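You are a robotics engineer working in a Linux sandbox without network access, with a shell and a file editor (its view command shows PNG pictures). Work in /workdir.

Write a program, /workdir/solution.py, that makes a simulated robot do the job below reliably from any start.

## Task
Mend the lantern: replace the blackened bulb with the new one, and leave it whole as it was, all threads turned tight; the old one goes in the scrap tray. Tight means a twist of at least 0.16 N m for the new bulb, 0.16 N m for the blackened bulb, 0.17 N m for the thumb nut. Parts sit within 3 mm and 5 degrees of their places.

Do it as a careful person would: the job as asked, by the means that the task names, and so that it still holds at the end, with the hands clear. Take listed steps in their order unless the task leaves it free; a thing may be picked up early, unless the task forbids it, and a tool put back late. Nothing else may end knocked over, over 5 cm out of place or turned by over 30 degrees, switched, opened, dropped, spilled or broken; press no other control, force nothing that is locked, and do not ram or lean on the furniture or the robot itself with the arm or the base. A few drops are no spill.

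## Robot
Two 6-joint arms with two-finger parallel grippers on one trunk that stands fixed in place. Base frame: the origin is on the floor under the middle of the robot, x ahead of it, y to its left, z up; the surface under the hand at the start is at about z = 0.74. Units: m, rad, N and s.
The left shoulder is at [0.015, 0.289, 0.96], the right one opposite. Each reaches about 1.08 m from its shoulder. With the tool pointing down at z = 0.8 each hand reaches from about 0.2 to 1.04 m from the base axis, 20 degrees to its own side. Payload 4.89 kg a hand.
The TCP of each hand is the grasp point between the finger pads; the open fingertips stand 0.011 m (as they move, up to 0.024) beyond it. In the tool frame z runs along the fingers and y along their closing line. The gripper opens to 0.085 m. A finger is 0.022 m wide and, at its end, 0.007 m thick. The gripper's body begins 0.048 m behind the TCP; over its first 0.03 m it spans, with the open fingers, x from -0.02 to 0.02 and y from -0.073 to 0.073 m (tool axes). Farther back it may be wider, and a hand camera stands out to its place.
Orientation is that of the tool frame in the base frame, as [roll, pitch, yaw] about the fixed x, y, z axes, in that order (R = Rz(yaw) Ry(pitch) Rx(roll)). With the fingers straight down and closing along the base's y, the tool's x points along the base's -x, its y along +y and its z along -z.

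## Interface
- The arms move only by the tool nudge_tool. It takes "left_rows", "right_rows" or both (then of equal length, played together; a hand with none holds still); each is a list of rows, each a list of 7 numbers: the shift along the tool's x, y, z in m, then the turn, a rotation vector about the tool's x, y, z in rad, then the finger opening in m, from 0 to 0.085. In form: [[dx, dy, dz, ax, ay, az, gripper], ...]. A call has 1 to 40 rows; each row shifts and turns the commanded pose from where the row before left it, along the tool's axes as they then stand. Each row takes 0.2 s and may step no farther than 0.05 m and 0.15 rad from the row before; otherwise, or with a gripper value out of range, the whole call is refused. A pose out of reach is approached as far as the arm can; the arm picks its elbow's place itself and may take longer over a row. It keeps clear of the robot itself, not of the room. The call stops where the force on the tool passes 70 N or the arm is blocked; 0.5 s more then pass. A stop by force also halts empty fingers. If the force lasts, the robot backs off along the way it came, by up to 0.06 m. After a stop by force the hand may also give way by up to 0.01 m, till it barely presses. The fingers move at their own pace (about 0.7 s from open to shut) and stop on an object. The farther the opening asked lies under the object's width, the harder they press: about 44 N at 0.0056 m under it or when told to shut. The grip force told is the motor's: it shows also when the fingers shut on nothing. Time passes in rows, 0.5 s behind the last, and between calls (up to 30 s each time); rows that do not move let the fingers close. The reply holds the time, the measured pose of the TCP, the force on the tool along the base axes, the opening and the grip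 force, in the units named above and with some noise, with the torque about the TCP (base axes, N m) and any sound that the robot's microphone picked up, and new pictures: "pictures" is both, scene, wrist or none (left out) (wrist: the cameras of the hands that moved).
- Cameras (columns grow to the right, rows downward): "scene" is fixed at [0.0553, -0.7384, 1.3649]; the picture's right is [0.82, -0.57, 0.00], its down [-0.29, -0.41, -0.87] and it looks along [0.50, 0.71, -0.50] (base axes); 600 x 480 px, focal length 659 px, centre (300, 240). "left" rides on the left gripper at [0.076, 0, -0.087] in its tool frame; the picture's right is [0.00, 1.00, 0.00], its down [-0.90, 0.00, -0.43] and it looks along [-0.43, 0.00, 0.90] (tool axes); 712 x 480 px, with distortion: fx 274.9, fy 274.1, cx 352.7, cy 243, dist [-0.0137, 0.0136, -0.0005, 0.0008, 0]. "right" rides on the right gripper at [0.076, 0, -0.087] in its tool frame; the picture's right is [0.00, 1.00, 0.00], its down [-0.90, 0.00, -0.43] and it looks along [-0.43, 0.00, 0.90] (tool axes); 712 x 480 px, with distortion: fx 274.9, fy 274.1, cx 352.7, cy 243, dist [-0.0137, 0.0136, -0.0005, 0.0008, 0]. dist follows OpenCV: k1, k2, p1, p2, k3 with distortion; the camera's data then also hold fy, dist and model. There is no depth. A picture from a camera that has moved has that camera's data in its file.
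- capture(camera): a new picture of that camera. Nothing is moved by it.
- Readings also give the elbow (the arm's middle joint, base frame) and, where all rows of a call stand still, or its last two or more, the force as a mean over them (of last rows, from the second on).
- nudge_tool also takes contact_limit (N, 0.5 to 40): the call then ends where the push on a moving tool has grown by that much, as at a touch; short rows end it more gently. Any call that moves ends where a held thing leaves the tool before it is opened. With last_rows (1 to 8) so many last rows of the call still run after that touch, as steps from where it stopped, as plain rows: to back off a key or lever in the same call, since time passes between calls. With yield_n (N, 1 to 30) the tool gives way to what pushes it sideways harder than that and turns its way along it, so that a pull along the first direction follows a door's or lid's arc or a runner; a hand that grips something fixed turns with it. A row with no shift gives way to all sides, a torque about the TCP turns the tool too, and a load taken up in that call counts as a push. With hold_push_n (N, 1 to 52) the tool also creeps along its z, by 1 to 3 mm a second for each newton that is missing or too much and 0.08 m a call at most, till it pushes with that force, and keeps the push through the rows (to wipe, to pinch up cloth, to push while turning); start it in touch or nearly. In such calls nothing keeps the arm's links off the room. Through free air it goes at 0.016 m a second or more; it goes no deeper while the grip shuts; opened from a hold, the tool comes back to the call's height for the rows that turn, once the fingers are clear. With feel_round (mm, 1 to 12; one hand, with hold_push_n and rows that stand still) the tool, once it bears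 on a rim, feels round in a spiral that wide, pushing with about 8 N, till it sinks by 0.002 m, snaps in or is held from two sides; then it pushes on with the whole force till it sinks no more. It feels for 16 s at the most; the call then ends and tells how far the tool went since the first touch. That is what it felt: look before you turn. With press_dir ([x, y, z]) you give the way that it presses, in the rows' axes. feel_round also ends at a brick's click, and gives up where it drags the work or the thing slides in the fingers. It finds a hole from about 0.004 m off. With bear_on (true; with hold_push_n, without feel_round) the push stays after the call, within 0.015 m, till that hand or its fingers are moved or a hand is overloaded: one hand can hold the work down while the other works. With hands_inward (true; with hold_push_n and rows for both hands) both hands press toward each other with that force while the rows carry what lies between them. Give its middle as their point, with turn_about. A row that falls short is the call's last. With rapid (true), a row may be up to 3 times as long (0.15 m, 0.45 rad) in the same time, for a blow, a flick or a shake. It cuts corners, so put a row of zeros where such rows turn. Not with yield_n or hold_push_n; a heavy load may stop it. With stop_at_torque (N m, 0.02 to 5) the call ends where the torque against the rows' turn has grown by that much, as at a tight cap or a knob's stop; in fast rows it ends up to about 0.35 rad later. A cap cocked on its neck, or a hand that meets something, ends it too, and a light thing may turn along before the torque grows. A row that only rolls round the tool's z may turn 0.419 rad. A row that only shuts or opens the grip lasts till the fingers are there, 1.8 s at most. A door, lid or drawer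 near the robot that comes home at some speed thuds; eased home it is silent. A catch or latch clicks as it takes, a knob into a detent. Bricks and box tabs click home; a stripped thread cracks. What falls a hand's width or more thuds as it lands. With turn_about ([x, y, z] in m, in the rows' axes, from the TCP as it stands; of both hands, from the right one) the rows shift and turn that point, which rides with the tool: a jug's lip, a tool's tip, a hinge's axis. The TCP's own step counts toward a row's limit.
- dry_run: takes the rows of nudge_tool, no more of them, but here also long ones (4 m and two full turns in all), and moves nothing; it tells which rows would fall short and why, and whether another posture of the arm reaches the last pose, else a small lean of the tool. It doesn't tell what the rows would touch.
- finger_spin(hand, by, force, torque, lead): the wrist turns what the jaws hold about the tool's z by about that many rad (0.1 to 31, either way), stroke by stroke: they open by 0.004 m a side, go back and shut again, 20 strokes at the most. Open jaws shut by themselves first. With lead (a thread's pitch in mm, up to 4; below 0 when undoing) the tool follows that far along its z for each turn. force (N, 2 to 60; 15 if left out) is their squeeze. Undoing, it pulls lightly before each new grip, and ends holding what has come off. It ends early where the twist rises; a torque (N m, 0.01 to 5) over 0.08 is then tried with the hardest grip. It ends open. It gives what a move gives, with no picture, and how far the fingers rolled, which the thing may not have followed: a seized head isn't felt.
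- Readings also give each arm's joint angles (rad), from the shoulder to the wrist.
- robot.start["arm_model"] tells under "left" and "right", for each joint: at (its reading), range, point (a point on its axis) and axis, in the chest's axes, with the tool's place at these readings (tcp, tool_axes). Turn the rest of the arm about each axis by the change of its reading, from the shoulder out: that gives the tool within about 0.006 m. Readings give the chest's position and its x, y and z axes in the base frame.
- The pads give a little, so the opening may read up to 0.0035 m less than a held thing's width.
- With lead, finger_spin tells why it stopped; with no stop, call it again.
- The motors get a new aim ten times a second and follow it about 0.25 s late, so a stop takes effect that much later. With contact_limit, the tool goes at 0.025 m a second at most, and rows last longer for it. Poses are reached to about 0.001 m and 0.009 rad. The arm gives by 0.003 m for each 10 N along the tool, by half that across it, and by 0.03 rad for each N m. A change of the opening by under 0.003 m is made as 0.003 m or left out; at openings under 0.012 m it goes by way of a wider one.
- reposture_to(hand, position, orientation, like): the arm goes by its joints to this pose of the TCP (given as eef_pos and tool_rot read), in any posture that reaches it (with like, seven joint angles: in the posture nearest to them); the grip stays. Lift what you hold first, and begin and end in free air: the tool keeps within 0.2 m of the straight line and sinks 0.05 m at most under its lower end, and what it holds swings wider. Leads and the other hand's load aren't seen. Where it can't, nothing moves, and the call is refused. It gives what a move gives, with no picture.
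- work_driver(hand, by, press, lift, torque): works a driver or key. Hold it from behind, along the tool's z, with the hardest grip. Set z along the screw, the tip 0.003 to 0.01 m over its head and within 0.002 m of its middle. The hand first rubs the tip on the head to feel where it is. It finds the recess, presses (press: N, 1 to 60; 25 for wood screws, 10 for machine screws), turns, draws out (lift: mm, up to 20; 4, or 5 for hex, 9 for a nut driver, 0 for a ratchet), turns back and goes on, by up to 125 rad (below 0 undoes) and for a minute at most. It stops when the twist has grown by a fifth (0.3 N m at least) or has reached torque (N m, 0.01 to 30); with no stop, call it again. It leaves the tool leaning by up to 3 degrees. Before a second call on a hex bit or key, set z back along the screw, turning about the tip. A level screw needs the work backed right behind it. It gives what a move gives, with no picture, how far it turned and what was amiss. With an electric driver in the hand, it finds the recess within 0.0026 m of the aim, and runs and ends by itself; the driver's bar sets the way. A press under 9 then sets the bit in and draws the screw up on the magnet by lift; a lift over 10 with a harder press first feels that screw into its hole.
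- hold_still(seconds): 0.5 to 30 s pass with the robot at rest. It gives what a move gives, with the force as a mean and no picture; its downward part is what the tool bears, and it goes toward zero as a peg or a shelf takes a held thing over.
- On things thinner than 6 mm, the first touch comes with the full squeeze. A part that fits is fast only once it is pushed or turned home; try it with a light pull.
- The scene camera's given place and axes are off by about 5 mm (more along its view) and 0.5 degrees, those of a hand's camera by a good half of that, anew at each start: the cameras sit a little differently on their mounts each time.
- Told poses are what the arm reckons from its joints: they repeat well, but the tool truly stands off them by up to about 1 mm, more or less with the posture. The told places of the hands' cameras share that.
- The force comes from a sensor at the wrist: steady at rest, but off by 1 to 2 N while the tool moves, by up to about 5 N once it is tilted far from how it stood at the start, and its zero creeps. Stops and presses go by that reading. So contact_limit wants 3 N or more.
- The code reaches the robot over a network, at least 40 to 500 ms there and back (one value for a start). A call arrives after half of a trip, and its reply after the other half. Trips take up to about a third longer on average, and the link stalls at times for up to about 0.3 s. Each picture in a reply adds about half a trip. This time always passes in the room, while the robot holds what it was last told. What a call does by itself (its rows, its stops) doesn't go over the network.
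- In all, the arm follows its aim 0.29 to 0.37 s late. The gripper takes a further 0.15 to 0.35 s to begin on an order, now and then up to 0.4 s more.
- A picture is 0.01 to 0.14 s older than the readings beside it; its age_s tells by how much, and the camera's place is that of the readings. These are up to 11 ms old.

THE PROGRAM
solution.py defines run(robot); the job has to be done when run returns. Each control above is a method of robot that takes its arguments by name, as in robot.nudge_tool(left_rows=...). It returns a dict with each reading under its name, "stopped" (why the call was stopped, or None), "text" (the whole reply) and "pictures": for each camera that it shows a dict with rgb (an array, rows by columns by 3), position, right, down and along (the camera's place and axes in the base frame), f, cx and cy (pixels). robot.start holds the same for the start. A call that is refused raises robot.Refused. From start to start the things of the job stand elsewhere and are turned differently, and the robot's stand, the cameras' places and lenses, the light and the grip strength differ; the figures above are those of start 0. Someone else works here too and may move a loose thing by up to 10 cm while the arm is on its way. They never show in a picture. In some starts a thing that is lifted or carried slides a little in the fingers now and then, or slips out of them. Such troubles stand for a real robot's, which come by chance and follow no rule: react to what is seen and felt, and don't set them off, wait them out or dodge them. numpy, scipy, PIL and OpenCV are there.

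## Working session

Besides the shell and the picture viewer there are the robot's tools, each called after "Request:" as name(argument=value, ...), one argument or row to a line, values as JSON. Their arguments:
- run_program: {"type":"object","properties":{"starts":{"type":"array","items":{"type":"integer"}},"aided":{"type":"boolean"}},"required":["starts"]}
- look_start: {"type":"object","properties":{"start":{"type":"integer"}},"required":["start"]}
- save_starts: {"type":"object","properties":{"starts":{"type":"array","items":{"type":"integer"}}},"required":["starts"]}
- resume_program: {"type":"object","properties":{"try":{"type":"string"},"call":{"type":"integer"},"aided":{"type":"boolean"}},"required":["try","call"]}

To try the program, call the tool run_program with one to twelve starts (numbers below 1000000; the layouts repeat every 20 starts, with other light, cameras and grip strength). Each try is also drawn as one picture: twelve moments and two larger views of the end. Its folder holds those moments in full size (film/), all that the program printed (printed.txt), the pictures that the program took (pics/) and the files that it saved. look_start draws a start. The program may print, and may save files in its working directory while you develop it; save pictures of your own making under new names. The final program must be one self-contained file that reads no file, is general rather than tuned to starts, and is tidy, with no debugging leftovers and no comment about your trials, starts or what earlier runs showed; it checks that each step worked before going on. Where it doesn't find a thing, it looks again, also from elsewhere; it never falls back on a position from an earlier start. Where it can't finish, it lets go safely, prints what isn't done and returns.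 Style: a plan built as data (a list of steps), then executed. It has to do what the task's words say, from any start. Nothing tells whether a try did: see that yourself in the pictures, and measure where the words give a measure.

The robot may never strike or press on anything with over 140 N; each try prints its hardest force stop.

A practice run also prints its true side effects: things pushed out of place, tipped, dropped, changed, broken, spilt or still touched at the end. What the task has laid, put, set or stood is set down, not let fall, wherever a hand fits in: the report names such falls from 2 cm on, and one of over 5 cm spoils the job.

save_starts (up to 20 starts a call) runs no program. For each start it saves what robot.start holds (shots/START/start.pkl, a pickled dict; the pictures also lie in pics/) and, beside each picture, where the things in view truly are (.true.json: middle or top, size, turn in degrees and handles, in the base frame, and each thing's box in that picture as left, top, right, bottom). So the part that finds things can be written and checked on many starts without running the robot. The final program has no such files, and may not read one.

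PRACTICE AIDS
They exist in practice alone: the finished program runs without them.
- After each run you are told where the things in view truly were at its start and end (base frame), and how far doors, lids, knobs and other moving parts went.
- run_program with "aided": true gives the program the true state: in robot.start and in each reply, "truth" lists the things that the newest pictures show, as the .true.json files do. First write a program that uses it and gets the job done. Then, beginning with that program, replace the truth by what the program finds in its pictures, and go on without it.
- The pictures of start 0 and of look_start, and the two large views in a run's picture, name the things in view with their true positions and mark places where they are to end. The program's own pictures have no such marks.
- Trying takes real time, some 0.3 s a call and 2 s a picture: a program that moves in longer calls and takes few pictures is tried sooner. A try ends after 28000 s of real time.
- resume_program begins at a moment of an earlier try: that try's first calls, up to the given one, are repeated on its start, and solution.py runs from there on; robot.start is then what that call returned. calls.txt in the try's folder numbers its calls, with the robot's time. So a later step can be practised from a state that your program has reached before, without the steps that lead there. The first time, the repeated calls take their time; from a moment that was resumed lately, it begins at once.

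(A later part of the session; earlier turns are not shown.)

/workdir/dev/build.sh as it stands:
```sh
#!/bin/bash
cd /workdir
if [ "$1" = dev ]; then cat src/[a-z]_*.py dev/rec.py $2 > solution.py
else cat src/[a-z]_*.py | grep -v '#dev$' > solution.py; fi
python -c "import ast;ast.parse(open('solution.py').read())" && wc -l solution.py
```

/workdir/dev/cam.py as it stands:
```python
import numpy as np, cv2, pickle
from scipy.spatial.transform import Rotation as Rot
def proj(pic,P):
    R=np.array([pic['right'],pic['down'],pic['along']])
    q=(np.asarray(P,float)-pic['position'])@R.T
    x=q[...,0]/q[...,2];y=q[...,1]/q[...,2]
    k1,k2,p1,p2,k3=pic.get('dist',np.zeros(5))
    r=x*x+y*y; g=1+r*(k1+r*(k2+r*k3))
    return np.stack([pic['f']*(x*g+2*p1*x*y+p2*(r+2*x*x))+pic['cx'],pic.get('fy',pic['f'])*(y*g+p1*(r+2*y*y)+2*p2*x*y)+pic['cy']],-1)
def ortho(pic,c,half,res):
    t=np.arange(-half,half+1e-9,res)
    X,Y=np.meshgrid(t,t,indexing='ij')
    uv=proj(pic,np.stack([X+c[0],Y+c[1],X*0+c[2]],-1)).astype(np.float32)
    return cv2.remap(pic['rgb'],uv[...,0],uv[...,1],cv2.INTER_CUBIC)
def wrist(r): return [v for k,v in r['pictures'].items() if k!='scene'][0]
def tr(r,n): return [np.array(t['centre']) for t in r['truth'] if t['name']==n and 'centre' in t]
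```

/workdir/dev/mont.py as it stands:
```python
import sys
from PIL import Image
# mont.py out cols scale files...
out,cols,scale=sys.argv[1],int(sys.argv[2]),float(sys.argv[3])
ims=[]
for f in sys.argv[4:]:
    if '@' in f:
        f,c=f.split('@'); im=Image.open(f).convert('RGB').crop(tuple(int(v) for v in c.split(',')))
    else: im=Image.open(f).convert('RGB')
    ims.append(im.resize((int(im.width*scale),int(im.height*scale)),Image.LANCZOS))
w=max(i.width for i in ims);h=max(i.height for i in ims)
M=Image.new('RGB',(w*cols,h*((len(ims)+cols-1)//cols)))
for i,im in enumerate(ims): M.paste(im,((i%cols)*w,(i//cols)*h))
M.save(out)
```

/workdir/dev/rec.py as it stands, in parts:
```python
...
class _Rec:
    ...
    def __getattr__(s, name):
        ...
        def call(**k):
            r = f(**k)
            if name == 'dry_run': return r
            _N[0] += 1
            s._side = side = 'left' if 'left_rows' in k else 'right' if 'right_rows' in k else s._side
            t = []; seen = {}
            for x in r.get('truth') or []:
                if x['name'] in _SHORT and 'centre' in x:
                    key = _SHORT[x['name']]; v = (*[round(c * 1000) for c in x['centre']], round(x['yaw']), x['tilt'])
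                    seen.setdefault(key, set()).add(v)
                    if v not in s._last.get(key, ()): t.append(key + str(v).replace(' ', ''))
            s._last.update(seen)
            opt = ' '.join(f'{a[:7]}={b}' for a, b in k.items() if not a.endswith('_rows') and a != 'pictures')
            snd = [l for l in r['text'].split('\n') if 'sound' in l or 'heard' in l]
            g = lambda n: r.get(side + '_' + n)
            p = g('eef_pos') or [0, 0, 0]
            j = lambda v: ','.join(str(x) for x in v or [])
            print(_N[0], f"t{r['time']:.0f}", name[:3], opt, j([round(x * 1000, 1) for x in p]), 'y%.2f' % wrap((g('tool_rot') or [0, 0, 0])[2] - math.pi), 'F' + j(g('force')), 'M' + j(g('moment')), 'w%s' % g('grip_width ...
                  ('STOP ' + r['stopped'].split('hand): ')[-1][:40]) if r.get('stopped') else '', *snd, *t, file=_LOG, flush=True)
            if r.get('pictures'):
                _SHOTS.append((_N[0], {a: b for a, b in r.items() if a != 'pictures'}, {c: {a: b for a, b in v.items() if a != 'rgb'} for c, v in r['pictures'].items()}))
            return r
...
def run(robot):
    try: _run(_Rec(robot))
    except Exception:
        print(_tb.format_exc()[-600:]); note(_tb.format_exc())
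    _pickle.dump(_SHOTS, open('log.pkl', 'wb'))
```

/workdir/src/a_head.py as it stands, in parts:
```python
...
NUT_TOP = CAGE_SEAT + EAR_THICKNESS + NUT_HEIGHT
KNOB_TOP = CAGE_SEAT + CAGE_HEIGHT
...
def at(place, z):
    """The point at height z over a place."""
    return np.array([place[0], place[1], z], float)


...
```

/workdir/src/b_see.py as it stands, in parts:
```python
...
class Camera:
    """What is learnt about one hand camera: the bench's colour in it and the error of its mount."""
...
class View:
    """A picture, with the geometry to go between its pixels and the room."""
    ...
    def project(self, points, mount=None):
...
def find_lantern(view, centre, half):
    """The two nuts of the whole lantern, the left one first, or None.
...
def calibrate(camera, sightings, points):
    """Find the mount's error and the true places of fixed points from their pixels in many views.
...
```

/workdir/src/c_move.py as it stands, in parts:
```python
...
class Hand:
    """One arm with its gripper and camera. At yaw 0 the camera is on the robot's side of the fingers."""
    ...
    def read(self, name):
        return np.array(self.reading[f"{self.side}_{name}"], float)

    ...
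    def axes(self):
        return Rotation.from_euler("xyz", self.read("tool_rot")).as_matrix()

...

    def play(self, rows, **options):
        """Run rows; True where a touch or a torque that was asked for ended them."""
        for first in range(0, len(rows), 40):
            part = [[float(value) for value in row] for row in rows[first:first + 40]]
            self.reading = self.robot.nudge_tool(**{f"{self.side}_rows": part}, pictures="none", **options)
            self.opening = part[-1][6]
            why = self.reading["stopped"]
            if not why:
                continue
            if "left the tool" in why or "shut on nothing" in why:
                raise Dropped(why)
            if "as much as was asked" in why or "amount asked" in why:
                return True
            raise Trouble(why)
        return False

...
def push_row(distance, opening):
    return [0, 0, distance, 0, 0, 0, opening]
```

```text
truly, at the end (base frame, m): caged glass middle [0.613, 0.04, 0.824], turned -90.0 degrees; new bulb middle [0.455, 0.095, 0.781], turned -96.0 degrees; thumb nut middle [0.613, 0.102, 0.782], turned -90.0 degrees; thumb nut middle [0.613, -0.022, 0.782], turned -90.0 degrees; blackened bulb middle [0.613, 0.04, 0.807], turned -90.0 degrees; scrap tray top [0.578, -0.13, 0.744], turned 90.0 degrees; bulb holder middle [0.452, 0.065, 0.75], turned -96.0 degrees; scrap tray middle [0.578, -0.13, 0.757], turned -90.0 degrees; rocker switch middle [0.573, -0.52, 0.753], turned -90.0 degrees; terminal block middle [0.573, -0.465, 0.747], turned -90.0 degrees; lantern leaflet middle [0.795, 0.067, 0.873], turned -93.0 degrees; strip gland middle [0.578, -0.387, 0.752], turned -180.0 degrees; strip base middle [0.668, -0.535, 0.769], turned -90.0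 degrees; blue bus bar middle [0.638, -0.335, 0.747], turned 0.0 degrees
truly, parts that move: socket lid turns from 0 (shut) to 115 (open) degrees: -0 at the start, -0 to -0 on the way, -0 at the end; brown mailer right inner wall turns from 90 (shut) to 0 (open) degrees: 0 at the start, 0 to 0 on the way, 0 at the end; brown mailer right wall top turns from 90 (shut) to 0 (open) degrees: 0 at the start, 0 to 0 on the way, 0 at the end; brown mailer right back ear turns from 90 (shut) to 0 (open) degrees: 0 at the start, 0 to 0 on the way, 0 at the end; brown mailer right outer wall turns from 90 (shut) to 0 (open) degrees: -0 at the start, -0 to -0 on the way, -0 at the end
nuts = find_lantern(self.hand.look(), self.hand.position + [0.1, 0, 0], 0.3)
                        ~~~~~~~~~~~~~~^^
  File "solution.py", line 466, in look
    self.reading = self.robot.capture(camera=self.side)
                   ~~~~~~~~~~~~~~~~~~^^^^^^^^^^^^^^^^^^
  File "solution.py", line 907, in call
    print(_N[0], f"t{r['time']:.0f}", name[:3], opt, j([round(x * 1000, 1) for x in p]), 'y%.2f' % wrap((g('tool_rot') or [0, 0, 0])[2] - math.pi), 'F' + j(g('force')), 'M' + j(g('moment')), 'w%s' % g('grip_width'), 'g%s' % g('grasp_force'),
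                     ~^^^^^^^^
KeyError: 'time'

start 30: the program ran to its end; ended at 5 s after 3 calls; force stops 0; side effects: none; picture: runs/008_start30/film.png
truly, at the start (base frame, m): caged glass middle [0.613, 0.04, 0.824], turned -90.0 degrees; new bulb middle [0.494, 0.129, 0.781], turned -103.0 degrees; thumb nut middle [0.613, 0.102, 0.782], turned -90.0 degrees; thumb nut middle [0.613, -0.022, 0.782], turned -90.0 degrees; blackened bulb middle [0.613, 0.04, 0.807], turned -90.0 degrees; scrap tray top [0.65, -0.113, 0.744], turned -89.0 degrees; socket lid middle [0.722, 0.345, 0.794], turned to -0.0 degrees (shut 0.0, open 115.0); green sample socket middle [0.718, 0.345, 0.768], turned -90.0 degrees; brown mailer right inner wall middle [0.543, 0.367, 0.741], turned to 0.0 degrees (shut 90.0, open 0.0); scrap tray middle [0.65, -0.113, 0.757], turned 91.0 degrees; bulb holder middle [0.488, 0.1, 0.75], turned -103.0 degrees; brown mailer right wall top middle [0.543, 0.404, 0.741], turned to 0.0 degrees (shut 90.0, open 0.0); green bus bar middle [0.638, -0.255, 0.747], turned 0.0 degrees; brown mailer right back ear middle [0.63, 0.456, 0.741], turned to 0.0 degrees (shut 90.0, open 0.0); brown bus bar middle [0.638, -0.295, 0.747], turned 0.0 degrees; brown mailer right outer wall middle [0.543, 0.442, 0.741], turned to -0.0 degrees (shut 90.0, open 0.0)
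truly, at the end (base frame, m): caged glass middle [0.613, 0.04, 0.824], turned -90.0 degrees; new bulb middle [0.494, 0.129, 0.781], turned -103.0 degrees; thumb nut middle [0.613, 0.102, 0.782], turned -90.0 degrees; thumb nut middle [0.613, -0.022, 0.782], turned -90.0 degrees; blackened bulb middle [0.613, 0.04, 0.807], turned -90.0 degrees; scrap tray top [0.65, -0.113, 0.744], turned -89.0 degrees; bulb holder middle [0.488, 0.1, 0.75], turned -103.0 degrees; rocker switch middle [0.573, -0.52, 0.753], turned -90.0 degrees; terminal block middle [0.573, -0.465, 0.747], turned -90.0 degrees; scrap tray middle [0.65, -0.113, 0.757], turned 91.0 degrees; strip gland middle [0.578, -0.387, 0.752], turned -180.0 degrees; strip base middle [0.668, -0.535, 0.769], turned -90.0 degrees; blue bus bar middle [0.638, -0.335, 0.747], turned 0.0 degrees
truly, parts that move: socket lid turns from 0 (shut) to 115 (open) degrees: -0 at the start, -0 to -0 on the way, -0 at the end; brown mailer right inner wall turns from 90 (shut) to 0 (open) degrees: 0 at the start, 0 to 0 on the way, 0 at the end; brown mailer right wall top turns from 90 (shut) to 0 (open) degrees: 0 at the start, 0 to 0 on the way, 0 at the end; brown mailer right back ear turns from 90 (shut) to 0 (open) degrees: 0 at the start, 0 to 0 on the way, 0 at the end; brown mailer right outer wall turns from 90 (shut) to 0 (open) degrees: -0 at the start, -0 to -0 on the way, -0 at the end; brown mailer right lid wing turns from 90 (shut) to 0 (open) degrees: 0 at the start, 0 to 0 on the way, 0 at the end
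nuts = find_lantern(self.hand.look(), self.hand.position + [0.1, 0, 0], 0.3)
                        ~~~~~~~~~~~~~~^^
  File "solution.py", line 466, in look
    self.reading = self.robot.capture(camera=self.side)
                   ~~~~~~~~~~~~~~~~~~^^^^^^^^^^^^^^^^^^
  File "solution.py", line 907, in call
    print(_N[0], f"t{r['time']:.0f}", name[:3], opt, j([round(x * 1000, 1) for x in p]), 'y%.2f' % wrap((g('tool_rot') or [0, 0, 0])[2] - math.pi), 'F' + j(g('force')), 'M' + j(g('moment')), 'w%s' % g('grip_width'), 'g%s' % g('grasp_force'),
                     ~^^^^^^^^
KeyError: 'time'

start 31: the program ran to its end; ended at 5 s after 3 calls; force stops 0; side effects: none; picture: runs/008_start31/film.png
truly, at the start (base frame, m): caged glass middle [0.613, 0.04, 0.824], turned -90.0 degrees; new bulb middle [0.508, 0.131, 0.781], turned -119.0 degrees; thumb nut middle [0.613, 0.102, 0.782], turned -90.0 degrees; thumb nut middle [0.613, -0.022, 0.782], turned -90.0 degrees; blackened bulb middle [0.613, 0.04, 0.807], turned -90.0 degrees; scrap tray top [0.578, -0.13, 0.744], turned 90.0 degrees; bulb holder middle [0.493, 0.105, 0.75], turned -119.0 degrees; scrap tray middle [0.578, -0.13, 0.757], turned -90.0 degrees; brown mailer right inner wall middle [0.543, 0.367, 0.741], turned to 0.0 degrees (shut 90.0, open 0.0); green bus bar middle [0.638, -0.255, 0.747], turned 0.0 degrees; socket lid middle [0.722, 0.345, 0.794], turned to -0.0 degrees (shut 0.0, open 115.0); brown bus bar middle [0.638, -0.295, 0.747], turned 0.0 degrees; brown mailer right wall top middle [0.543, 0.404, 0.741], turned to 0.0 degrees (shut 90.0, open 0.0); blue bus bar middle [0.638, -0.335, 0.747], turned 0.0 degrees; green sample socket middle [0.718,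 0.345, 0.768], turned -90.0 degrees; strip gland middle [0.578, -0.387, 0.752], turned -180.0 degrees
truly, at the end (base frame, m): caged glass middle [0.613, 0.04, 0.824], turned -90.0 degrees; new bulb middle [0.508, 0.131, 0.781], turned -119.0 degrees; thumb nut middle [0.613, 0.102, 0.782], turned -90.0 degrees; thumb nut middle [0.613, -0.022, 0.782], turned -90.0 degrees; blackened bulb middle [0.613, 0.04, 0.807], turned -90.0 degrees; scrap tray top [0.578, -0.13, 0.744], turned 90.0 degrees; bulb holder middle [0.493, 0.105, 0.75], turned -119.0 degrees; brown mailer right front ear middle [0.456, 0.456, 0.741], turned to -0.0 degrees (shut 90.0, open 0.0); scrap tray middle [0.578, -0.13, 0.757], turned -90.0 degrees; brown mailer front wall middle [0.455, 0.57, 0.741], turned to 0.0 degrees (shut 90.0, open 0.0); brown mailer right outer wall middle [0.543, 0.442, 0.741], turned to -0.0 degrees (shut 90.0, open 0.0); brown mailer middle [0.543, 0.57, 0.741], turned -90.0 degrees; brown mailer right wall top middle [0.543, 0.404, 0.741], turned to 0.0 degrees (shut 90.0, open 0.0); brown mailer right inner wall middle [0.543, 0.367, 0.741], turned to 0.0 degrees (shut 90.0, open 0.0); brown mailer right back ear middle [0.63, 0.456, 0.741], turned to 0.0 degrees (shut 90.0, open 0.0); brown mailer back wall middle [0.632, 0.57, 0.741], turned to -0.0 degrees (shut 90.0, open 0.0)
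truly, parts that move: brown mailer right inner wall turns from 90 (shut) to 0 (open) degrees: 0 at the start, 0 to 0 on the way, 0 at the end; socket lid turns from 0 (shut) to 115 (open) degrees: -0 at the start, -0 to -0 on the way, -0 at the end; brown mailer right wall top turns from 90 (shut) to 0 (open) degrees: 0 at the start, 0 to 0 on the way, 0 at the end; brown mailer right front ear turns from 90 (shut) to 0 (open) degrees: -0 at the start, -0 to -0 on the way, -0 at the end; brown mailer front wall turns from 90 (shut) to 0 (open) degrees: 0 at the start, 0 to 0 on the way, 0 at the end; brown mailer right outer wall turns from 90 (shut) to 0 (open) degrees: -0 at the start, -0 to -0 on the way, -0 at the end; brown mailer right back ear turns from 90 (shut) to 0 (open) degrees: 0 at the start, 0 to 0 on the way, 0 at the end; brown mailer back wall turns from 90 (shut) to 0 (open) degrees: -0 at the start, -0 to -0 on the way, -0 at the end
nuts = find_lantern(self.hand.look(), self.hand.position + [0.1, 0, 0], 0.3)
                        ~~~~~~~~~~~~~~^^
  File "solution.py", line 466, in look
    self.reading = self.robot.capture(camera=self.side)
                   ~~~~~~~~~~~~~~~~~~^^^^^^^^^^^^^^^^^^
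  File "solution.py", line 907, in call
    print(_N[0], f"t{r['time']:.0f}", name[:3], opt, j([round(x * 1000, 1) for x in p]), 'y%.2f' % wrap((g('tool_rot') or [0, 0, 0])[2] - math.pi), 'F' + j(g('force')), 'M' + j(g('moment')), 'w%s' % g('grip_width'), 'g%s' % g('grasp_force'),
                     ~^^^^^^^^
KeyError: 'time'
```

```bash
cd /workdir
python - <<'E'
s=open('src/c_move.py').read()
s=s.replace('''    def play(self, rows, **options):''','''    def play(self, rows, pictures="none", **options):''')
s=s.replace('''part}, pictures="none", **options)''','''part}, pictures=pictures, **options)''')
s=s.replace('''        self.reading = self.robot.capture(camera=self.side)
''','''        self.play([push_row(0, self.opening)], pictures="wrist")
''')
open('src/c_move.py','w').write(s)
s=open('dev/rec.py').read()
s=s.replace("if name == 'dry_run': return r","if name in ('dry_run', 'capture'):\n                _N[0] += 1; return r")
s=s.replace("print(_tb.format_exc()[-600:])","print(_tb.format_exc()[-200:])")
open('dev/rec.py','w').write(s)
E
dev/build.sh dev
```

```text
919 solution.py
```

Request:
run_program(
  starts=[20,21],
  aided=true,
)

```text
start 20: the program ran to its end; ended at 402 s after 210 calls; force stops 0; side effects: cl guard is still touched; picture: runs/009_start20/film.png
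truly, at the start (base frame, m): caged glass middle [0.563, -0.06, 0.824], turned -90.0 degrees; new bulb middle [0.392, -0.011, 0.781], turned -73.0 degrees; thumb nut middle [0.563, 0.002, 0.782], turned -90.0 degrees; thumb nut middle [0.563, -0.122, 0.782], turned -90.0 degrees; blackened bulb middle [0.563, -0.06, 0.807], turned -90.0 degrees; scrap tray top [0.528, -0.23, 0.744], turned 90.0 degrees; cartridge fuse middle [0.733, -0.41, 0.76], turned -90.0 degrees; fuse block middle [0.733, -0.41, 0.747], turned -90.0 degrees; green bus bar middle [0.588, -0.355, 0.747], turned 0.0 degrees; brown bus bar middle [0.588, -0.395, 0.747], turned 0.0 degrees; blue bus bar middle [0.588, -0.435, 0.747], turned 0.0 degrees; socket lid middle [0.672, 0.245, 0.794], turned to -0.0 degrees (shut 0.0, open 115.0); scrap tray middle [0.528, -0.23, 0.757], turned -90.0 degrees; green sample socket middle [0.668, 0.245, 0.768], turned -90.0 degrees; strip gland middle [0.528, -0.487, 0.752], turned -180.0 degrees; brown mailer right inner wall middle [0.493, 0.267, 0.741], turned to 0.0 degrees (shut 90.0, open 0.0)
truly, at the end (base frame, m): caged glass middle [0.563, -0.06, 0.824], turned -90.0 degrees; new bulb middle [0.392, -0.011, 0.781], turned -73.0 degrees; thumb nut middle [0.566, 0.129, 0.747], turned 35.0 degrees; thumb nut middle [0.452, -0.136, 0.747], turned -145.0 degrees; blackened bulb middle [0.563, -0.06, 0.807], turned -90.0 degrees; scrap tray top [0.528, -0.23, 0.744], turned 90.0 degrees; bulb holder middle [0.401, -0.039, 0.75], turned -73.0 degrees; scrap tray middle [0.528, -0.23, 0.757], turned -90.0 degrees; lantern leaflet middle [0.873, -0.011, 0.873], turned -93.0 degrees; green bus bar middle [0.588, -0.355, 0.747], turned 0.0 degrees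; socket lid middle [0.672, 0.245, 0.794], turned to -0.0 degrees (shut 0.0, open 115.0); green sample socket middle [0.668, 0.245, 0.768], turned -90.0 degrees; brown mailer front wall middle [0.405, 0.47, 0.741], turned to 0.0 degrees (shut 90.0, open 0.0); brown bus bar middle [0.588, -0.395, 0.747], turned 0.0 degrees; brown mailer right inner wall middle [0.493, 0.267, 0.741], turned to 0.0 degrees (shut 90.0, open 0.0); brown mailer middle [0.493, 0.47, 0.741], turned -90.0 degrees
truly, parts that move: socket lid turns from 0 (shut) to 115 (open) degrees: -0 at the start, -0 to -0 on the way, -0 at the end; brown mailer right inner wall turns from 90 (shut) to 0 (open) degrees: 0 at the start, 0 to 0 on the way, 0 at the end; brown mailer front wall turns from 90 (shut) to 0 (open) degrees: 0 at the start, 0 to 0 on the way, 0 at the end; brown mailer left front ear turns from 90 (shut) to 0 (open) degrees: -0 at the start, -0 to -0 on the way, -0 at the end; brown mailer left outer wall turns from 90 (shut) to 0 (open) degrees: -0 at the start, -0 to -0 on the way, -0 at the end; brown mailer right front ear turns from 90 (shut) to 0 (open) degrees: -0 at the start, -0 to -0 on the way, -0 at the end; brown mailer left wall top turns from 90 (shut) to 0 (open) degrees: 0 at the start, 0 to 0 on the way, 0 at the end; brown mailer back wall turns from 90 (shut) to 0 (open) degrees: -0 at the start, -0 to -0 on the way, -0 at the end
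Could not take the cage off: the cage's ears do not show

start 21: the program ran to its end; ended at 23 s after 13 calls; force stops 0; side effects: none; picture: runs/009_start21/film.png
truly, at the start (base frame, m): caged glass middle [0.713, 0.14, 0.824], turned -90.0 degrees; new bulb middle [0.608, 0.276, 0.781], turned -81.0 degrees; thumb nut middle [0.713, 0.202, 0.782], turned -90.0 degrees; thumb nut middle [0.713, 0.078, 0.782], turned -90.0 degrees; blackened bulb middle [0.713, 0.14, 0.807], turned -90.0 degrees; scrap tray top [0.678, -0.03, 0.744], turned 90.0 degrees; bulb holder middle [0.613, 0.246, 0.75], turned -81.0 degrees; brown mailer right inner wall middle [0.643, 0.467, 0.741], turned to 0.0 degrees (shut 90.0, open 0.0); brown mailer right wall top middle [0.643, 0.504, 0.741], turned to 0.0 degrees (shut 90.0, open 0.0); scrap tray middle [0.678, -0.03, 0.757], turned -90.0 degrees; brown mailer right front ear middle [0.556, 0.556, 0.741], turned to -0.0 degrees (shut 90.0, open 0.0); brown mailer right outer wall middle [0.643, 0.542, 0.741], turned to -0.0 degrees (shut 90.0, open 0.0); green bus bar middle [0.738, -0.155, 0.747], turned 0.0 degrees; socket lid middle [0.822, 0.445, 0.794], turned to -0.0 degrees (shut 0.0, open 115.0); brown bus bar middle [0.738, -0.195, 0.747], turned 0.0 degrees; strip gland middle [0.678, -0.287, 0.752], turned -180.0 degrees
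truly, at the end (base frame, m): caged glass middle [0.713, 0.14, 0.824], turned -90.0 degrees; new bulb middle [0.608, 0.276, 0.781], turned -81.0 degrees; thumb nut middle [0.713, 0.202, 0.782], turned -90.0 degrees; thumb nut middle [0.713, 0.078, 0.782], turned -90.0 degrees; blackened bulb middle [0.713, 0.14, 0.807], turned -90.0 degrees; scrap tray top [0.678, -0.03, 0.744], turned 90.0 degrees; bulb holder middle [0.613, 0.246, 0.75], turned -81.0 degrees; rocker switch middle [0.673, -0.42, 0.753], turned -90.0 degrees
truly, parts that move: brown mailer right inner wall turns from 90 (shut) to 0 (open) degrees: 0 at the start, 0 to 0 on the way, 0 at the end; brown mailer right wall top turns from 90 (shut) to 0 (open) degrees: 0 at the start, 0 to 0 on the way, 0 at the end; brown mailer right front ear turns from 90 (shut) to 0 (open) degrees: -0 at the start, -0 to -0 on the way, -0 at the end; brown mailer right outer wall turns from 90 (shut) to 0 (open) degrees: -0 at the start, -0 to -0 on the way, -0 at the end; socket lid turns from 0 (shut) to 115 (open) degrees: -0 at the start, -0 to -0 on the way, -0 at the end; brown mailer right back ear turns from 90 (shut) to 0 (open) degrees: 0 at the start, 0 to 0 on the way, 0 at the end; brown mailer front wall turns from 90 (shut) to 0 (open) degrees: 0 at the start, 0 to 0 on the way, 0 at the end
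Could not find the lantern: the lantern is nowhere to be seen
```

```bash
cd /workdir; grep '^#' runs/009_start20/log.txt | grep -v sight | cut -c1-260; sed -n '/STEP take the left/,+22p' runs/009_start20/log.txt | cut -c1-150 | tail -12;  grep -B16 -m1 'held nut' runs/009_start20/log.txt | cut -c1-150 | tail -9; ls runs/009_start21/pics | grep png | tr '\n' ' '; ls runs/009_start20/pics | grep png | tail -4; python dev/mont.py dev/v.png 2 1 runs/009_start21/pics/003_left.png $(ls runs/009_start20/pics/*right.png | tail -1)
```

```text
# STEP find the lantern
# STEP measure the lantern
# calibrated 14 0.4348 {0: array([0.5646, 0.0025, 0.789 ]), 1: array([ 0.5648, -0.122 ,  0.789 ]), 'knob': array([ 0.5645, -0.06  ,  0.878 ])} [ 0.0023  0.0011  0.0018  0.0032 -0.0028 -0.0013]
# STEP choose where to put the parts
# places {'cage': (array([0.4966, 0.0522, 0.74  ]), np.float64(0.0012065738993997342)), 0: array([0.5646, 0.1282, 0.74  ]), 1: array([ 0.4526, -0.1358,  0.74  ])}
# STEP take the left nut off
# probe [-0.1464 -0.8688  0.    ] [ 0.064  -0.4426  0.002 ] [ 0.0471 -2.1658 -0.7919]
# probe [0.2536 0.0312 0.1   ] [-0.1203 -1.6076 -0.1058] [ 0.0351 -3.5215 -0.3127]
# held nut [-2.0938  0.7565 11.407 ]
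# held nut [-2.6258 -0.4799 11.494 ]
# parked nut [0.5677 0.1283 0.754 ]
# STEP take the right nut off
# probe [-0.196  -0.0689 -0.1   ] [0.8496 0.7035 0.208 ] [-0.0694  4.6876 -0.0409]
# probe [-0.196  -0.2689 -0.4   ] [-0.1253  1.4154 -0.2025] [-0.5883  2.3349 -0.2049]
# held nut None
# held nut [-1.4944 -0.7363 11.3012]
# parked nut [ 0.4536 -0.1361  0.754 ]
# STEP take the cage off
35 t59 nud  564.9,2.3,800.6 y-2.17 F-0.1,0.7,-0.2 M-0.1,-0.01,0.02 w0.0327 g0.0 
36 t60 nud  564.8,2.2,801.6 y-2.17 F0.0,0.4,-0.1 M-0.06,0.01,0.04 w0.0327 g0.2 
37 t61 nud  563.4,3.0,801.7 y-2.16 F-2.3,2.7,0.0 M0.07,0.13,0.0 w0.0241 g43.0 
38 t62 nud  563.4,3.0,801.7 y-2.16 F-2.9,2.4,0.2 M0.09,0.1,0.0 w0.0241 g42.1 
# probe [0.2536 0.0312 0.1   ] [-0.1203 -1.6076 -0.1058] [ 0.0351 -3.5215 -0.3127]
39 t63 nud  563.4,3.0,801.7 y-2.16 F0.4,0.5,0.0 M-0.05,0.06,0.03 w0.0327 g0.1 
40 t66 nud  562.6,3.1,801.9 y-0.95 F-5.9,4.3,-3.6 M0.2,0.14,-0.02 w0.0238 g42.2  n(563,2,782,-19,0)
41 t68 nud  565.6,1.4,802.1 y-2.20 F0.6,0.4,-0.3 M-0.05,0.08,-0.01 w0.0327 g0.1 
42 t70 nud  562.5,3.2,801.4 y-0.95 F-4.1,3.5,-5.3 M-0.01,0.02,-0.03 w0.0238 g42.8  n(563,2,782,53,0)
43 t72 nud  564.7,2.2,801.7 y-2.19 F0.3,0.5,-0.1 M-0.07,0.04,-0.01 w0.0327 g0.0 
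44 t74 nud  562.6,2.9,801.9 y-0.95 F-4.3,2.3,-3.2 M0.16,0.16,-0.03 w0.0241 g42.9  n(563,2,783,125,0)
45 t77 nud  564.8,1.7,801.8 y-2.19 F0.6,0.3,-0.5 M-0.05,0.1,0.0 w0.0327 g0.1 
96 t192 nud  562.5,3.2,805.8 y-0.95 F-4.3,2.1,-3.7 M0.12,0.26,-0.04 w0.0241 g42.3  n(563,2,788,-164,0)
97 t194 nud  564.6,2.1,805.7 y-2.19 F0.4,0.5,-0.3 M-0.07,0.06,0.01 w0.0327 g0.1 
98 t196 nud  562.7,3.1,806.0 y-0.94 F-4.5,2.7,-3.3 M-0.03,0.01,-0.02 w0.0241 g42.5  n(563,2,788,-92,0)
99 t198 nud  564.9,2.1,805.8 y-2.19 F0.4,0.8,-0.3 M-0.11,0.06,-0.01 w0.0327 g0.0 
100 t201 nud  562.8,2.9,807.4 y-0.94 F-3.0,1.0,-0.8 M-0.06,0.19,0.0 w0.0241 g42.6  n(563,2,790,-20,0)
101 t202 nud contact=5 563.3,3.0,810.7 y-0.94 F-1.9,1.0,-1.9 M-0.03,0.18,-0.01 w0.0241 g43.3  n(564,2,793,-20,0)
102 t203 nud contact=8 564.3,2.0,828.1 y-0.95 F0.5,0.7,-0.6 M-0.09,0.05,-0.03 w0.0241 g42.7  n(565,1,810,-20,0)
103 t204 nud  564.2,2.0,828.0 y-0.95 F0.5,0.8,-0.7 M-0.12,0.06,-0.02 w0.0241 g43.1 
# held nut [-2.0938  0.7565 11.407 ]
000_left.png 000_right.png 000_scene.png 004_left.png 006_left.png 009_left.png 011_left.png 014_left.png 015_left.png 016_scene.png 238_right.png
248_right.png
249_right.png
250_scene.pngTraceback (most recent call last):
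  File "/workdir/dev/mont.py", line 9, in <module>
    else: im=Image.open(f).convert('RGB')
             ~~~~~~~~~~^^^
    fp = builtins.open(filename, "rb")
FileNotFoundError: [Errno 2] No such file or directory: 'runs/009_start21/pics/003_left.png'
```

View /workdir/dev/v.png

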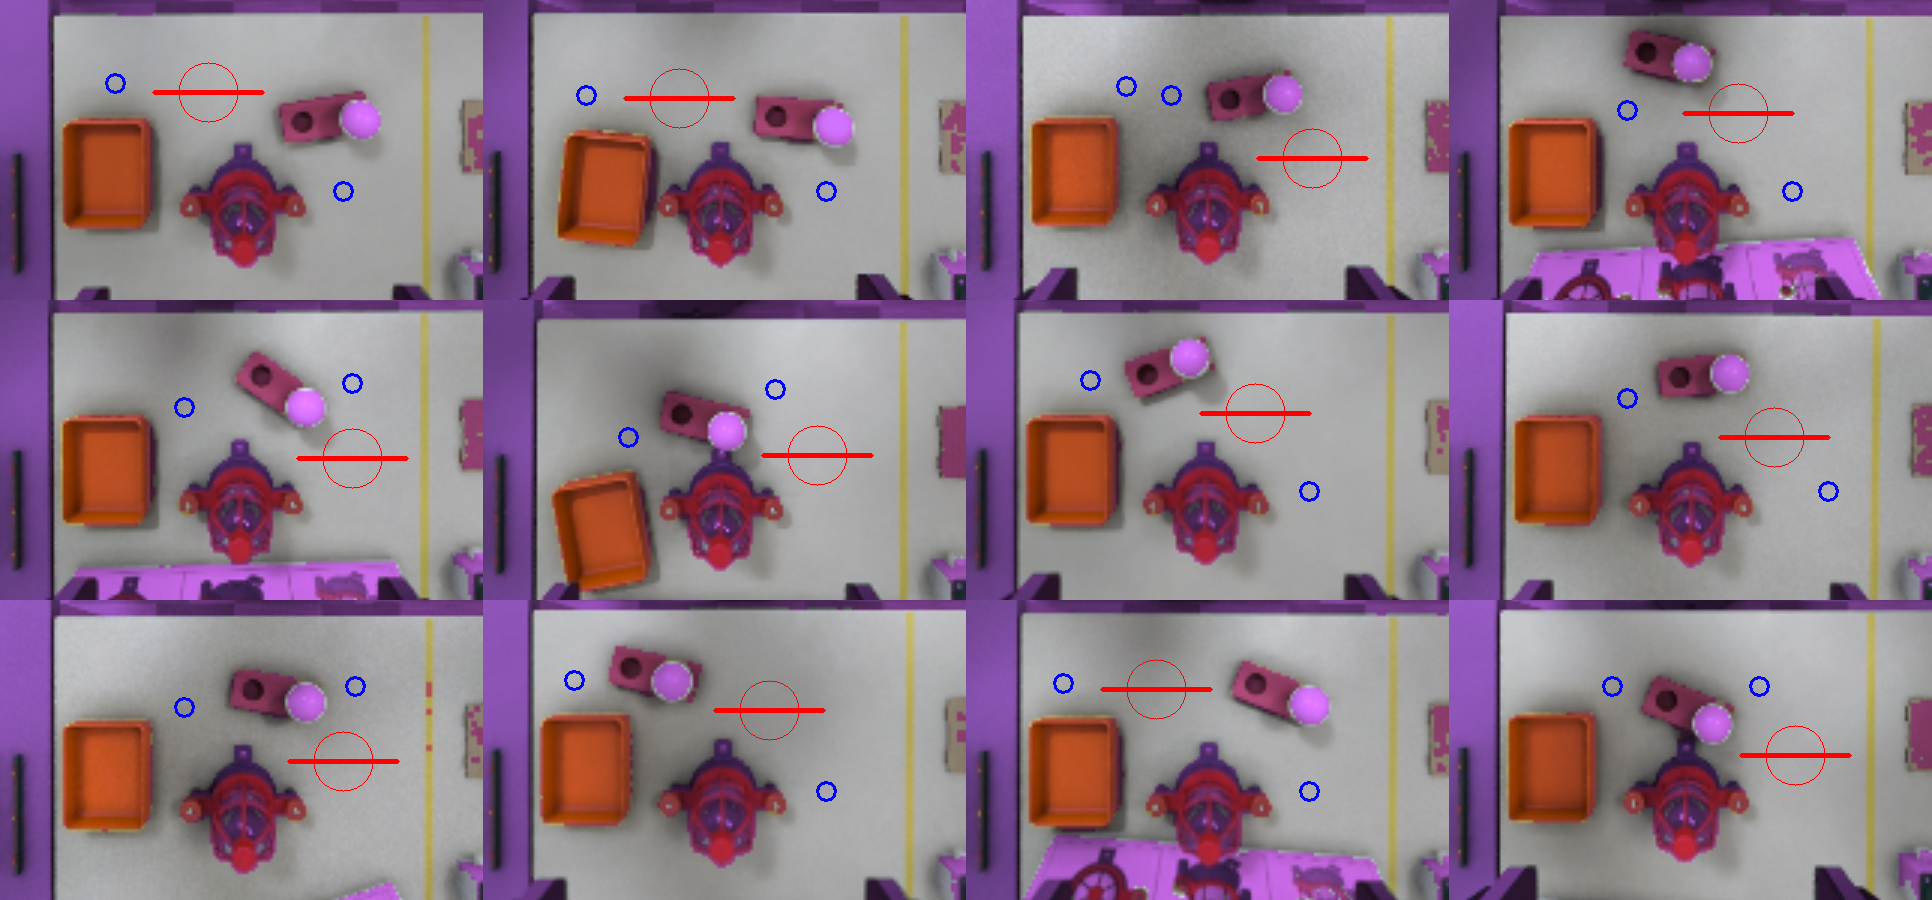

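```bash
cd /workdir && cat > dev/load.py <<'E'
import sys,pickle,time,glob,json,re
from PIL import Image
exec(''.join(open(f).read() for f in sorted(glob.glob('/workdir/src/[a-z]_*.py'))))
note=lambda *a:None
np.set_printoptions(precision=2,suppress=True,linewidth=200)
def load(run):
    """list of (call, reading, side, picture)"""
    S=pickle.load(open(f'/workdir/runs/{run}/log.pkl','rb'))
    files=[f for f in sorted(glob.glob(f'/workdir/runs/{run}/pics/*.png'),key=lambda f:int(re.findall(r'/(\d+)_\w+\.png',f)[0])) if 'scene' not in f and '/000_' not in f]
    out=[]
    for (n,r,pics),f in zip(S,files):
        side,p=list(pics.items())[0]
        p=dict(p,rgb=np.array(Image.open(f).convert('RGB')),file=f); out.append((n,r,side,p))
    return out
def hand_of(r,side):
    h=Hand.__new__(Hand); h.side=side; h.reading=r; return h
def true(r,n): return [np.array(t['centre']) for t in r['truth'] if t['name']==n and 'centre' in t]
E
cat > dev/t4.py <<'E'
exec(open('dev/load.py').read())
D=load('009_start20'); cam=Camera(D[0][3]); print(cam.bench_colour)
cam.mount=np.array([ 0.0023,0.0011,0.0018,0.0032,-0.0028,-0.0013])
L=np.array([.563,-.06,0])
for n,r,side,p in D[:9]:
    h=hand_of(r,side); v=View(p,cam)
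    Rc=np.array([p['right'],p['down'],p['along']])
    e=[None if q is None else (q-g)[:2]*1e3 for g,f in ((L+[0,.062,NUT_TOP],find_nut),(L+[0,-.062,NUT_TOP],find_nut),(L+[0,0,KNOB_TOP],find_knob)) for q in [f(v,g)]]
    print(n,h.position,'%.2f'%h.yaw,h.lean*1e3,(p['position']-h.position)@h.axes*1e3,(Rc@h.axes)[0]*1e3,p['age_s'],*e)
D=load('009_start21'); print(Camera(D[0][3]).bench_colour)
E
python dev/t4.py; python dev/mont.py dev/v.png 2 1 runs/009_start21/pics/004_left.png runs/009_start20/pics/248_right.png
```

```text
[171.82 158.68 133.27]
3 [ 0.5  -0.11  1.08] 0.00 [-0.59 -0.    0.  ] [ 75.5   -0.63 -87.6 ] [   1.01 1000.     -2.39] 0.082 [1.99 0.69] [2.04 0.4 ] [ 0.05 -0.34]
5 [ 0.64 -0.06  0.96] 0.00 [ 0.59  0.   -0.  ] [ 75.3   -0.73 -87.4 ] [   1.31 1000.     -1.51] 0.082 [1.82 0.56] [1.96 0.15] [1.57 0.15]
7 [ 0.56 -0.06  0.93] 0.00 [ 0.59  0.   -0.  ] [ 74.9   -0.53 -87.8 ] [   1.21 1000.     -1.41] 0.082 [2.07 0.56] [ 2.1  -0.03] [0.14 0.05]
9 [ 0.56 -0.14  0.95] -1.56 [ 2.99  0.62 -0.  ] [ 75.55   1.24 -87.67] [   1.8  1000.06   -2.99] 0.083 [1.65 1.41] [ 1.79 -0.09] [ 1.42 -0.07]
12 [ 0.56 -0.    0.85] -2.11 [-1.85 -3.08  0.  ] [ 76.21   0.97 -87.4 ] [  1.85 999.95  -0.51] 0.078 [1.69 0.16] None None
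14 [ 0.56 -0.    0.82] -1.01 [-0.22  4.11  0.  ] [ 75.3    0.69 -87.35] [   0.53 1000.     -3.09] 0.103 [1.15 0.19] None None
17 [0.56 0.01 0.95] 1.58 [-1.02  1.58  0.  ] [ 77.1   -0.81 -87.72] [  1.9  999.96   3.19] 0.104 [1.76 0.53] [1.85 0.06] [1.41 0.03]
20 [ 0.56 -0.12  0.85] 1.04 [-4.25  0.67  0.  ] [ 76.49  -1.26 -87.19] [   1.22 1000.      1.41] 0.075 None [ 1.41 -0.05] None
22 [ 0.56 -0.12  0.82] 2.13 [-3.39 -0.24  0.  ] [ 77.44  -0.23 -87.57] [  1.54 999.95   3.3 ] 0.1 None None None
[123.01 115.5  108.95]
```

View /workdir/dev/v.png

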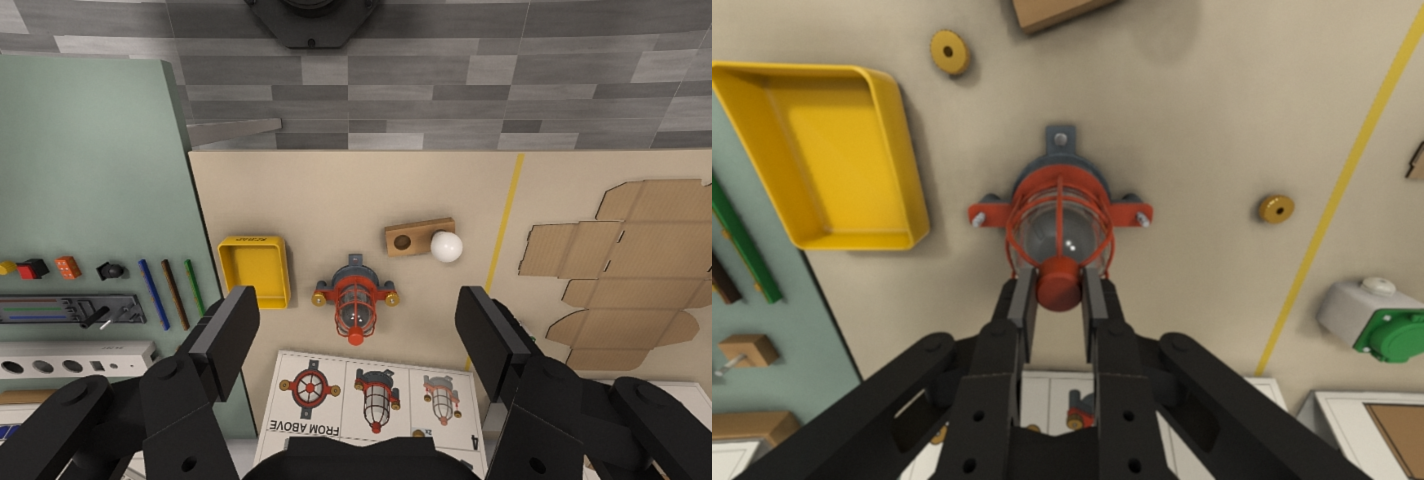

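```bash
cd /workdir && cat > dev/t5.py <<'E'
exec(open('dev/load.py').read())
sys.path.insert(0,'dev')
from cam import wrist,tr
d0=np.array([-0.43,0,0.903]); d0/=np.linalg.norm(d0)
NOM=np.array([[0,1,0],np.cross(d0,[0,1,0]),d0])
def from_tcp(r):
    side=[k for k in r['pictures'] if k!='scene'][0]; h=hand_of(r,side); p=dict(r['pictures'][side])
    A=NOM@h.axes.T
    p.update(position=h.position+h.axes@[0.076,0,-0.087],right=A[0],down=A[1],along=A[2]); return p
for s in (1,2,3,4,5,7,8,12,14,15,17,18):
    d=dict(pickle.load(open(f'runs/005_start{s}/log.pkl','rb')))
    L=tr(d['survey'],'caged glass')[0]*[1,1,0]
    out=[]
    for get in (wrist,from_tcp):
        cam=Camera(wrist(d['survey']))
        V={k:View(get(r),cam) for k,r in d.items()}
        n=find_lantern(V['top'],L,0.1)
        pts={'L':n[0],'R':n[1],'K':at((n[0]+n[1])/2,KNOB_TOP)}
        S=[]
        for k,names in (('top','LRK'),('topL','L'),('nutL','L'),('mid','LR'),('topR','R'),('nutR','R'),('front','LR')):
            for nm in names:
                p=(find_knob if nm=='K' else find_nut)(V[k],pts[nm])
                if p is not None: S.append((V[k],nm,V[k].project(p)))
        pts,e=calibrate(cam,S,pts)
        out+=['%.2f'%e,((pts['L']+pts['R'])/2-L)[:2]*1e3]
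    dd=np.array([wrist(d[k])['position']-from_tcp(d[k])['position'] for k in ('top','topL','nutL','mid','topR','nutR','front')])*1e3
    rr=np.array([Rotation.from_matrix(np.array([wrist(d[k])[a] for a in ('right','down','along')]).T@np.array([from_tcp(d[k])[a] for a in ('right','down','along')])).as_rotvec() for k in ('top','topL','nutL','mid','topR','nutR','front')])*1e3
    print(s,*out,'cam-tcp',dd.mean(0),dd.std(0),'rot',rr.mean(0),rr.std(0))
E
python dev/t5.py
```

```text
1 0.23 [ 0.74 -0.28] 0.32 [ 0.07 -0.29] cam-tcp [ 0.7  -0.17  0.3 ] [0.1  0.31 0.23] rot [0.6  0.28 0.7 ] [0.5  0.7  0.41]
2 0.19 [0.81 0.57] 0.24 [0.35 0.4 ] cam-tcp [0.22 0.74 0.15] [0.23 0.27 0.22] rot [-2.45 -0.89 -0.42] [0.33 1.04 0.44]
3 0.26 [ 0.87 -0.69] 0.32 [-0.14 -0.15] cam-tcp [ 1.06 -0.61  0.56] [0.14 0.31 0.12] rot [ 0.29  0.55 -0.65] [0.39 0.9  0.5 ]
4 0.18 [0.69 0.86] 0.20 [ 0.86 -0.38] cam-tcp [-0.19  0.9   0.36] [0.23 0.29 0.13] rot [ 1.32  0.12 -1.16] [0.26 0.44 0.67]
5 0.27 [-0.19 -0.38] 0.26 [0.63 0.05] cam-tcp [-0.81 -0.49  0.31] [0.24 0.19 0.09] rot [-0.11  0.46  1.04] [0.45 0.4  0.44]
7 0.16 [-0.12 -0.23] 0.19 [0.1  0.13] cam-tcp [-0.72  0.01  0.2 ] [0.21 0.22 0.19] rot [-1.47 -2.09  0.14] [0.68 0.43 0.45]
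8 0.21 [-0.45 -1.14] 0.24 [-0.33 -0.36] cam-tcp [-0.44 -0.86  0.3 ] [0.16 0.31 0.16] rot [ 0.26 -1.38 -1.21] [0.83 0.72 0.66]
12 0.30 [-1.59  0.3 ] 0.26 [-0.41 -0.22] cam-tcp [-1.43  0.7   0.8 ] [0.23 0.24 0.15] rot [-0.84 -0.9   1.58] [0.56 0.51 0.46]
14 0.22 [-0.17 -1.17] 0.21 [-0.09  0.15] cam-tcp [-0.28 -1.7   0.84] [0.19 0.25 0.12] rot [ 1.57 -0.34  0.57] [0.61 0.46 0.6 ]
15 0.37 [0.11 2.03] 0.31 [-0.33 -0.04] cam-tcp [0.47 1.69 0.95] [0.25 0.22 0.09] rot [1.64 0.83 0.33] [0.58 0.71 0.44]
17 0.18 [0.48 0.77] 0.21 [ 0.34 -0.01] cam-tcp [0.14 0.77 0.28] [0.19 0.38 0.15] rot [ 0.52  0.03 -0.58] [1.   0.51 0.54]
18 0.31 [-1.52 -0.56] 0.28 [0.03 0.15] cam-tcp [-1.54 -0.71  0.63] [0.13 0.34 0.24] rot [0.19 0.76 0.54] [0.82 0.48 0.58]
```

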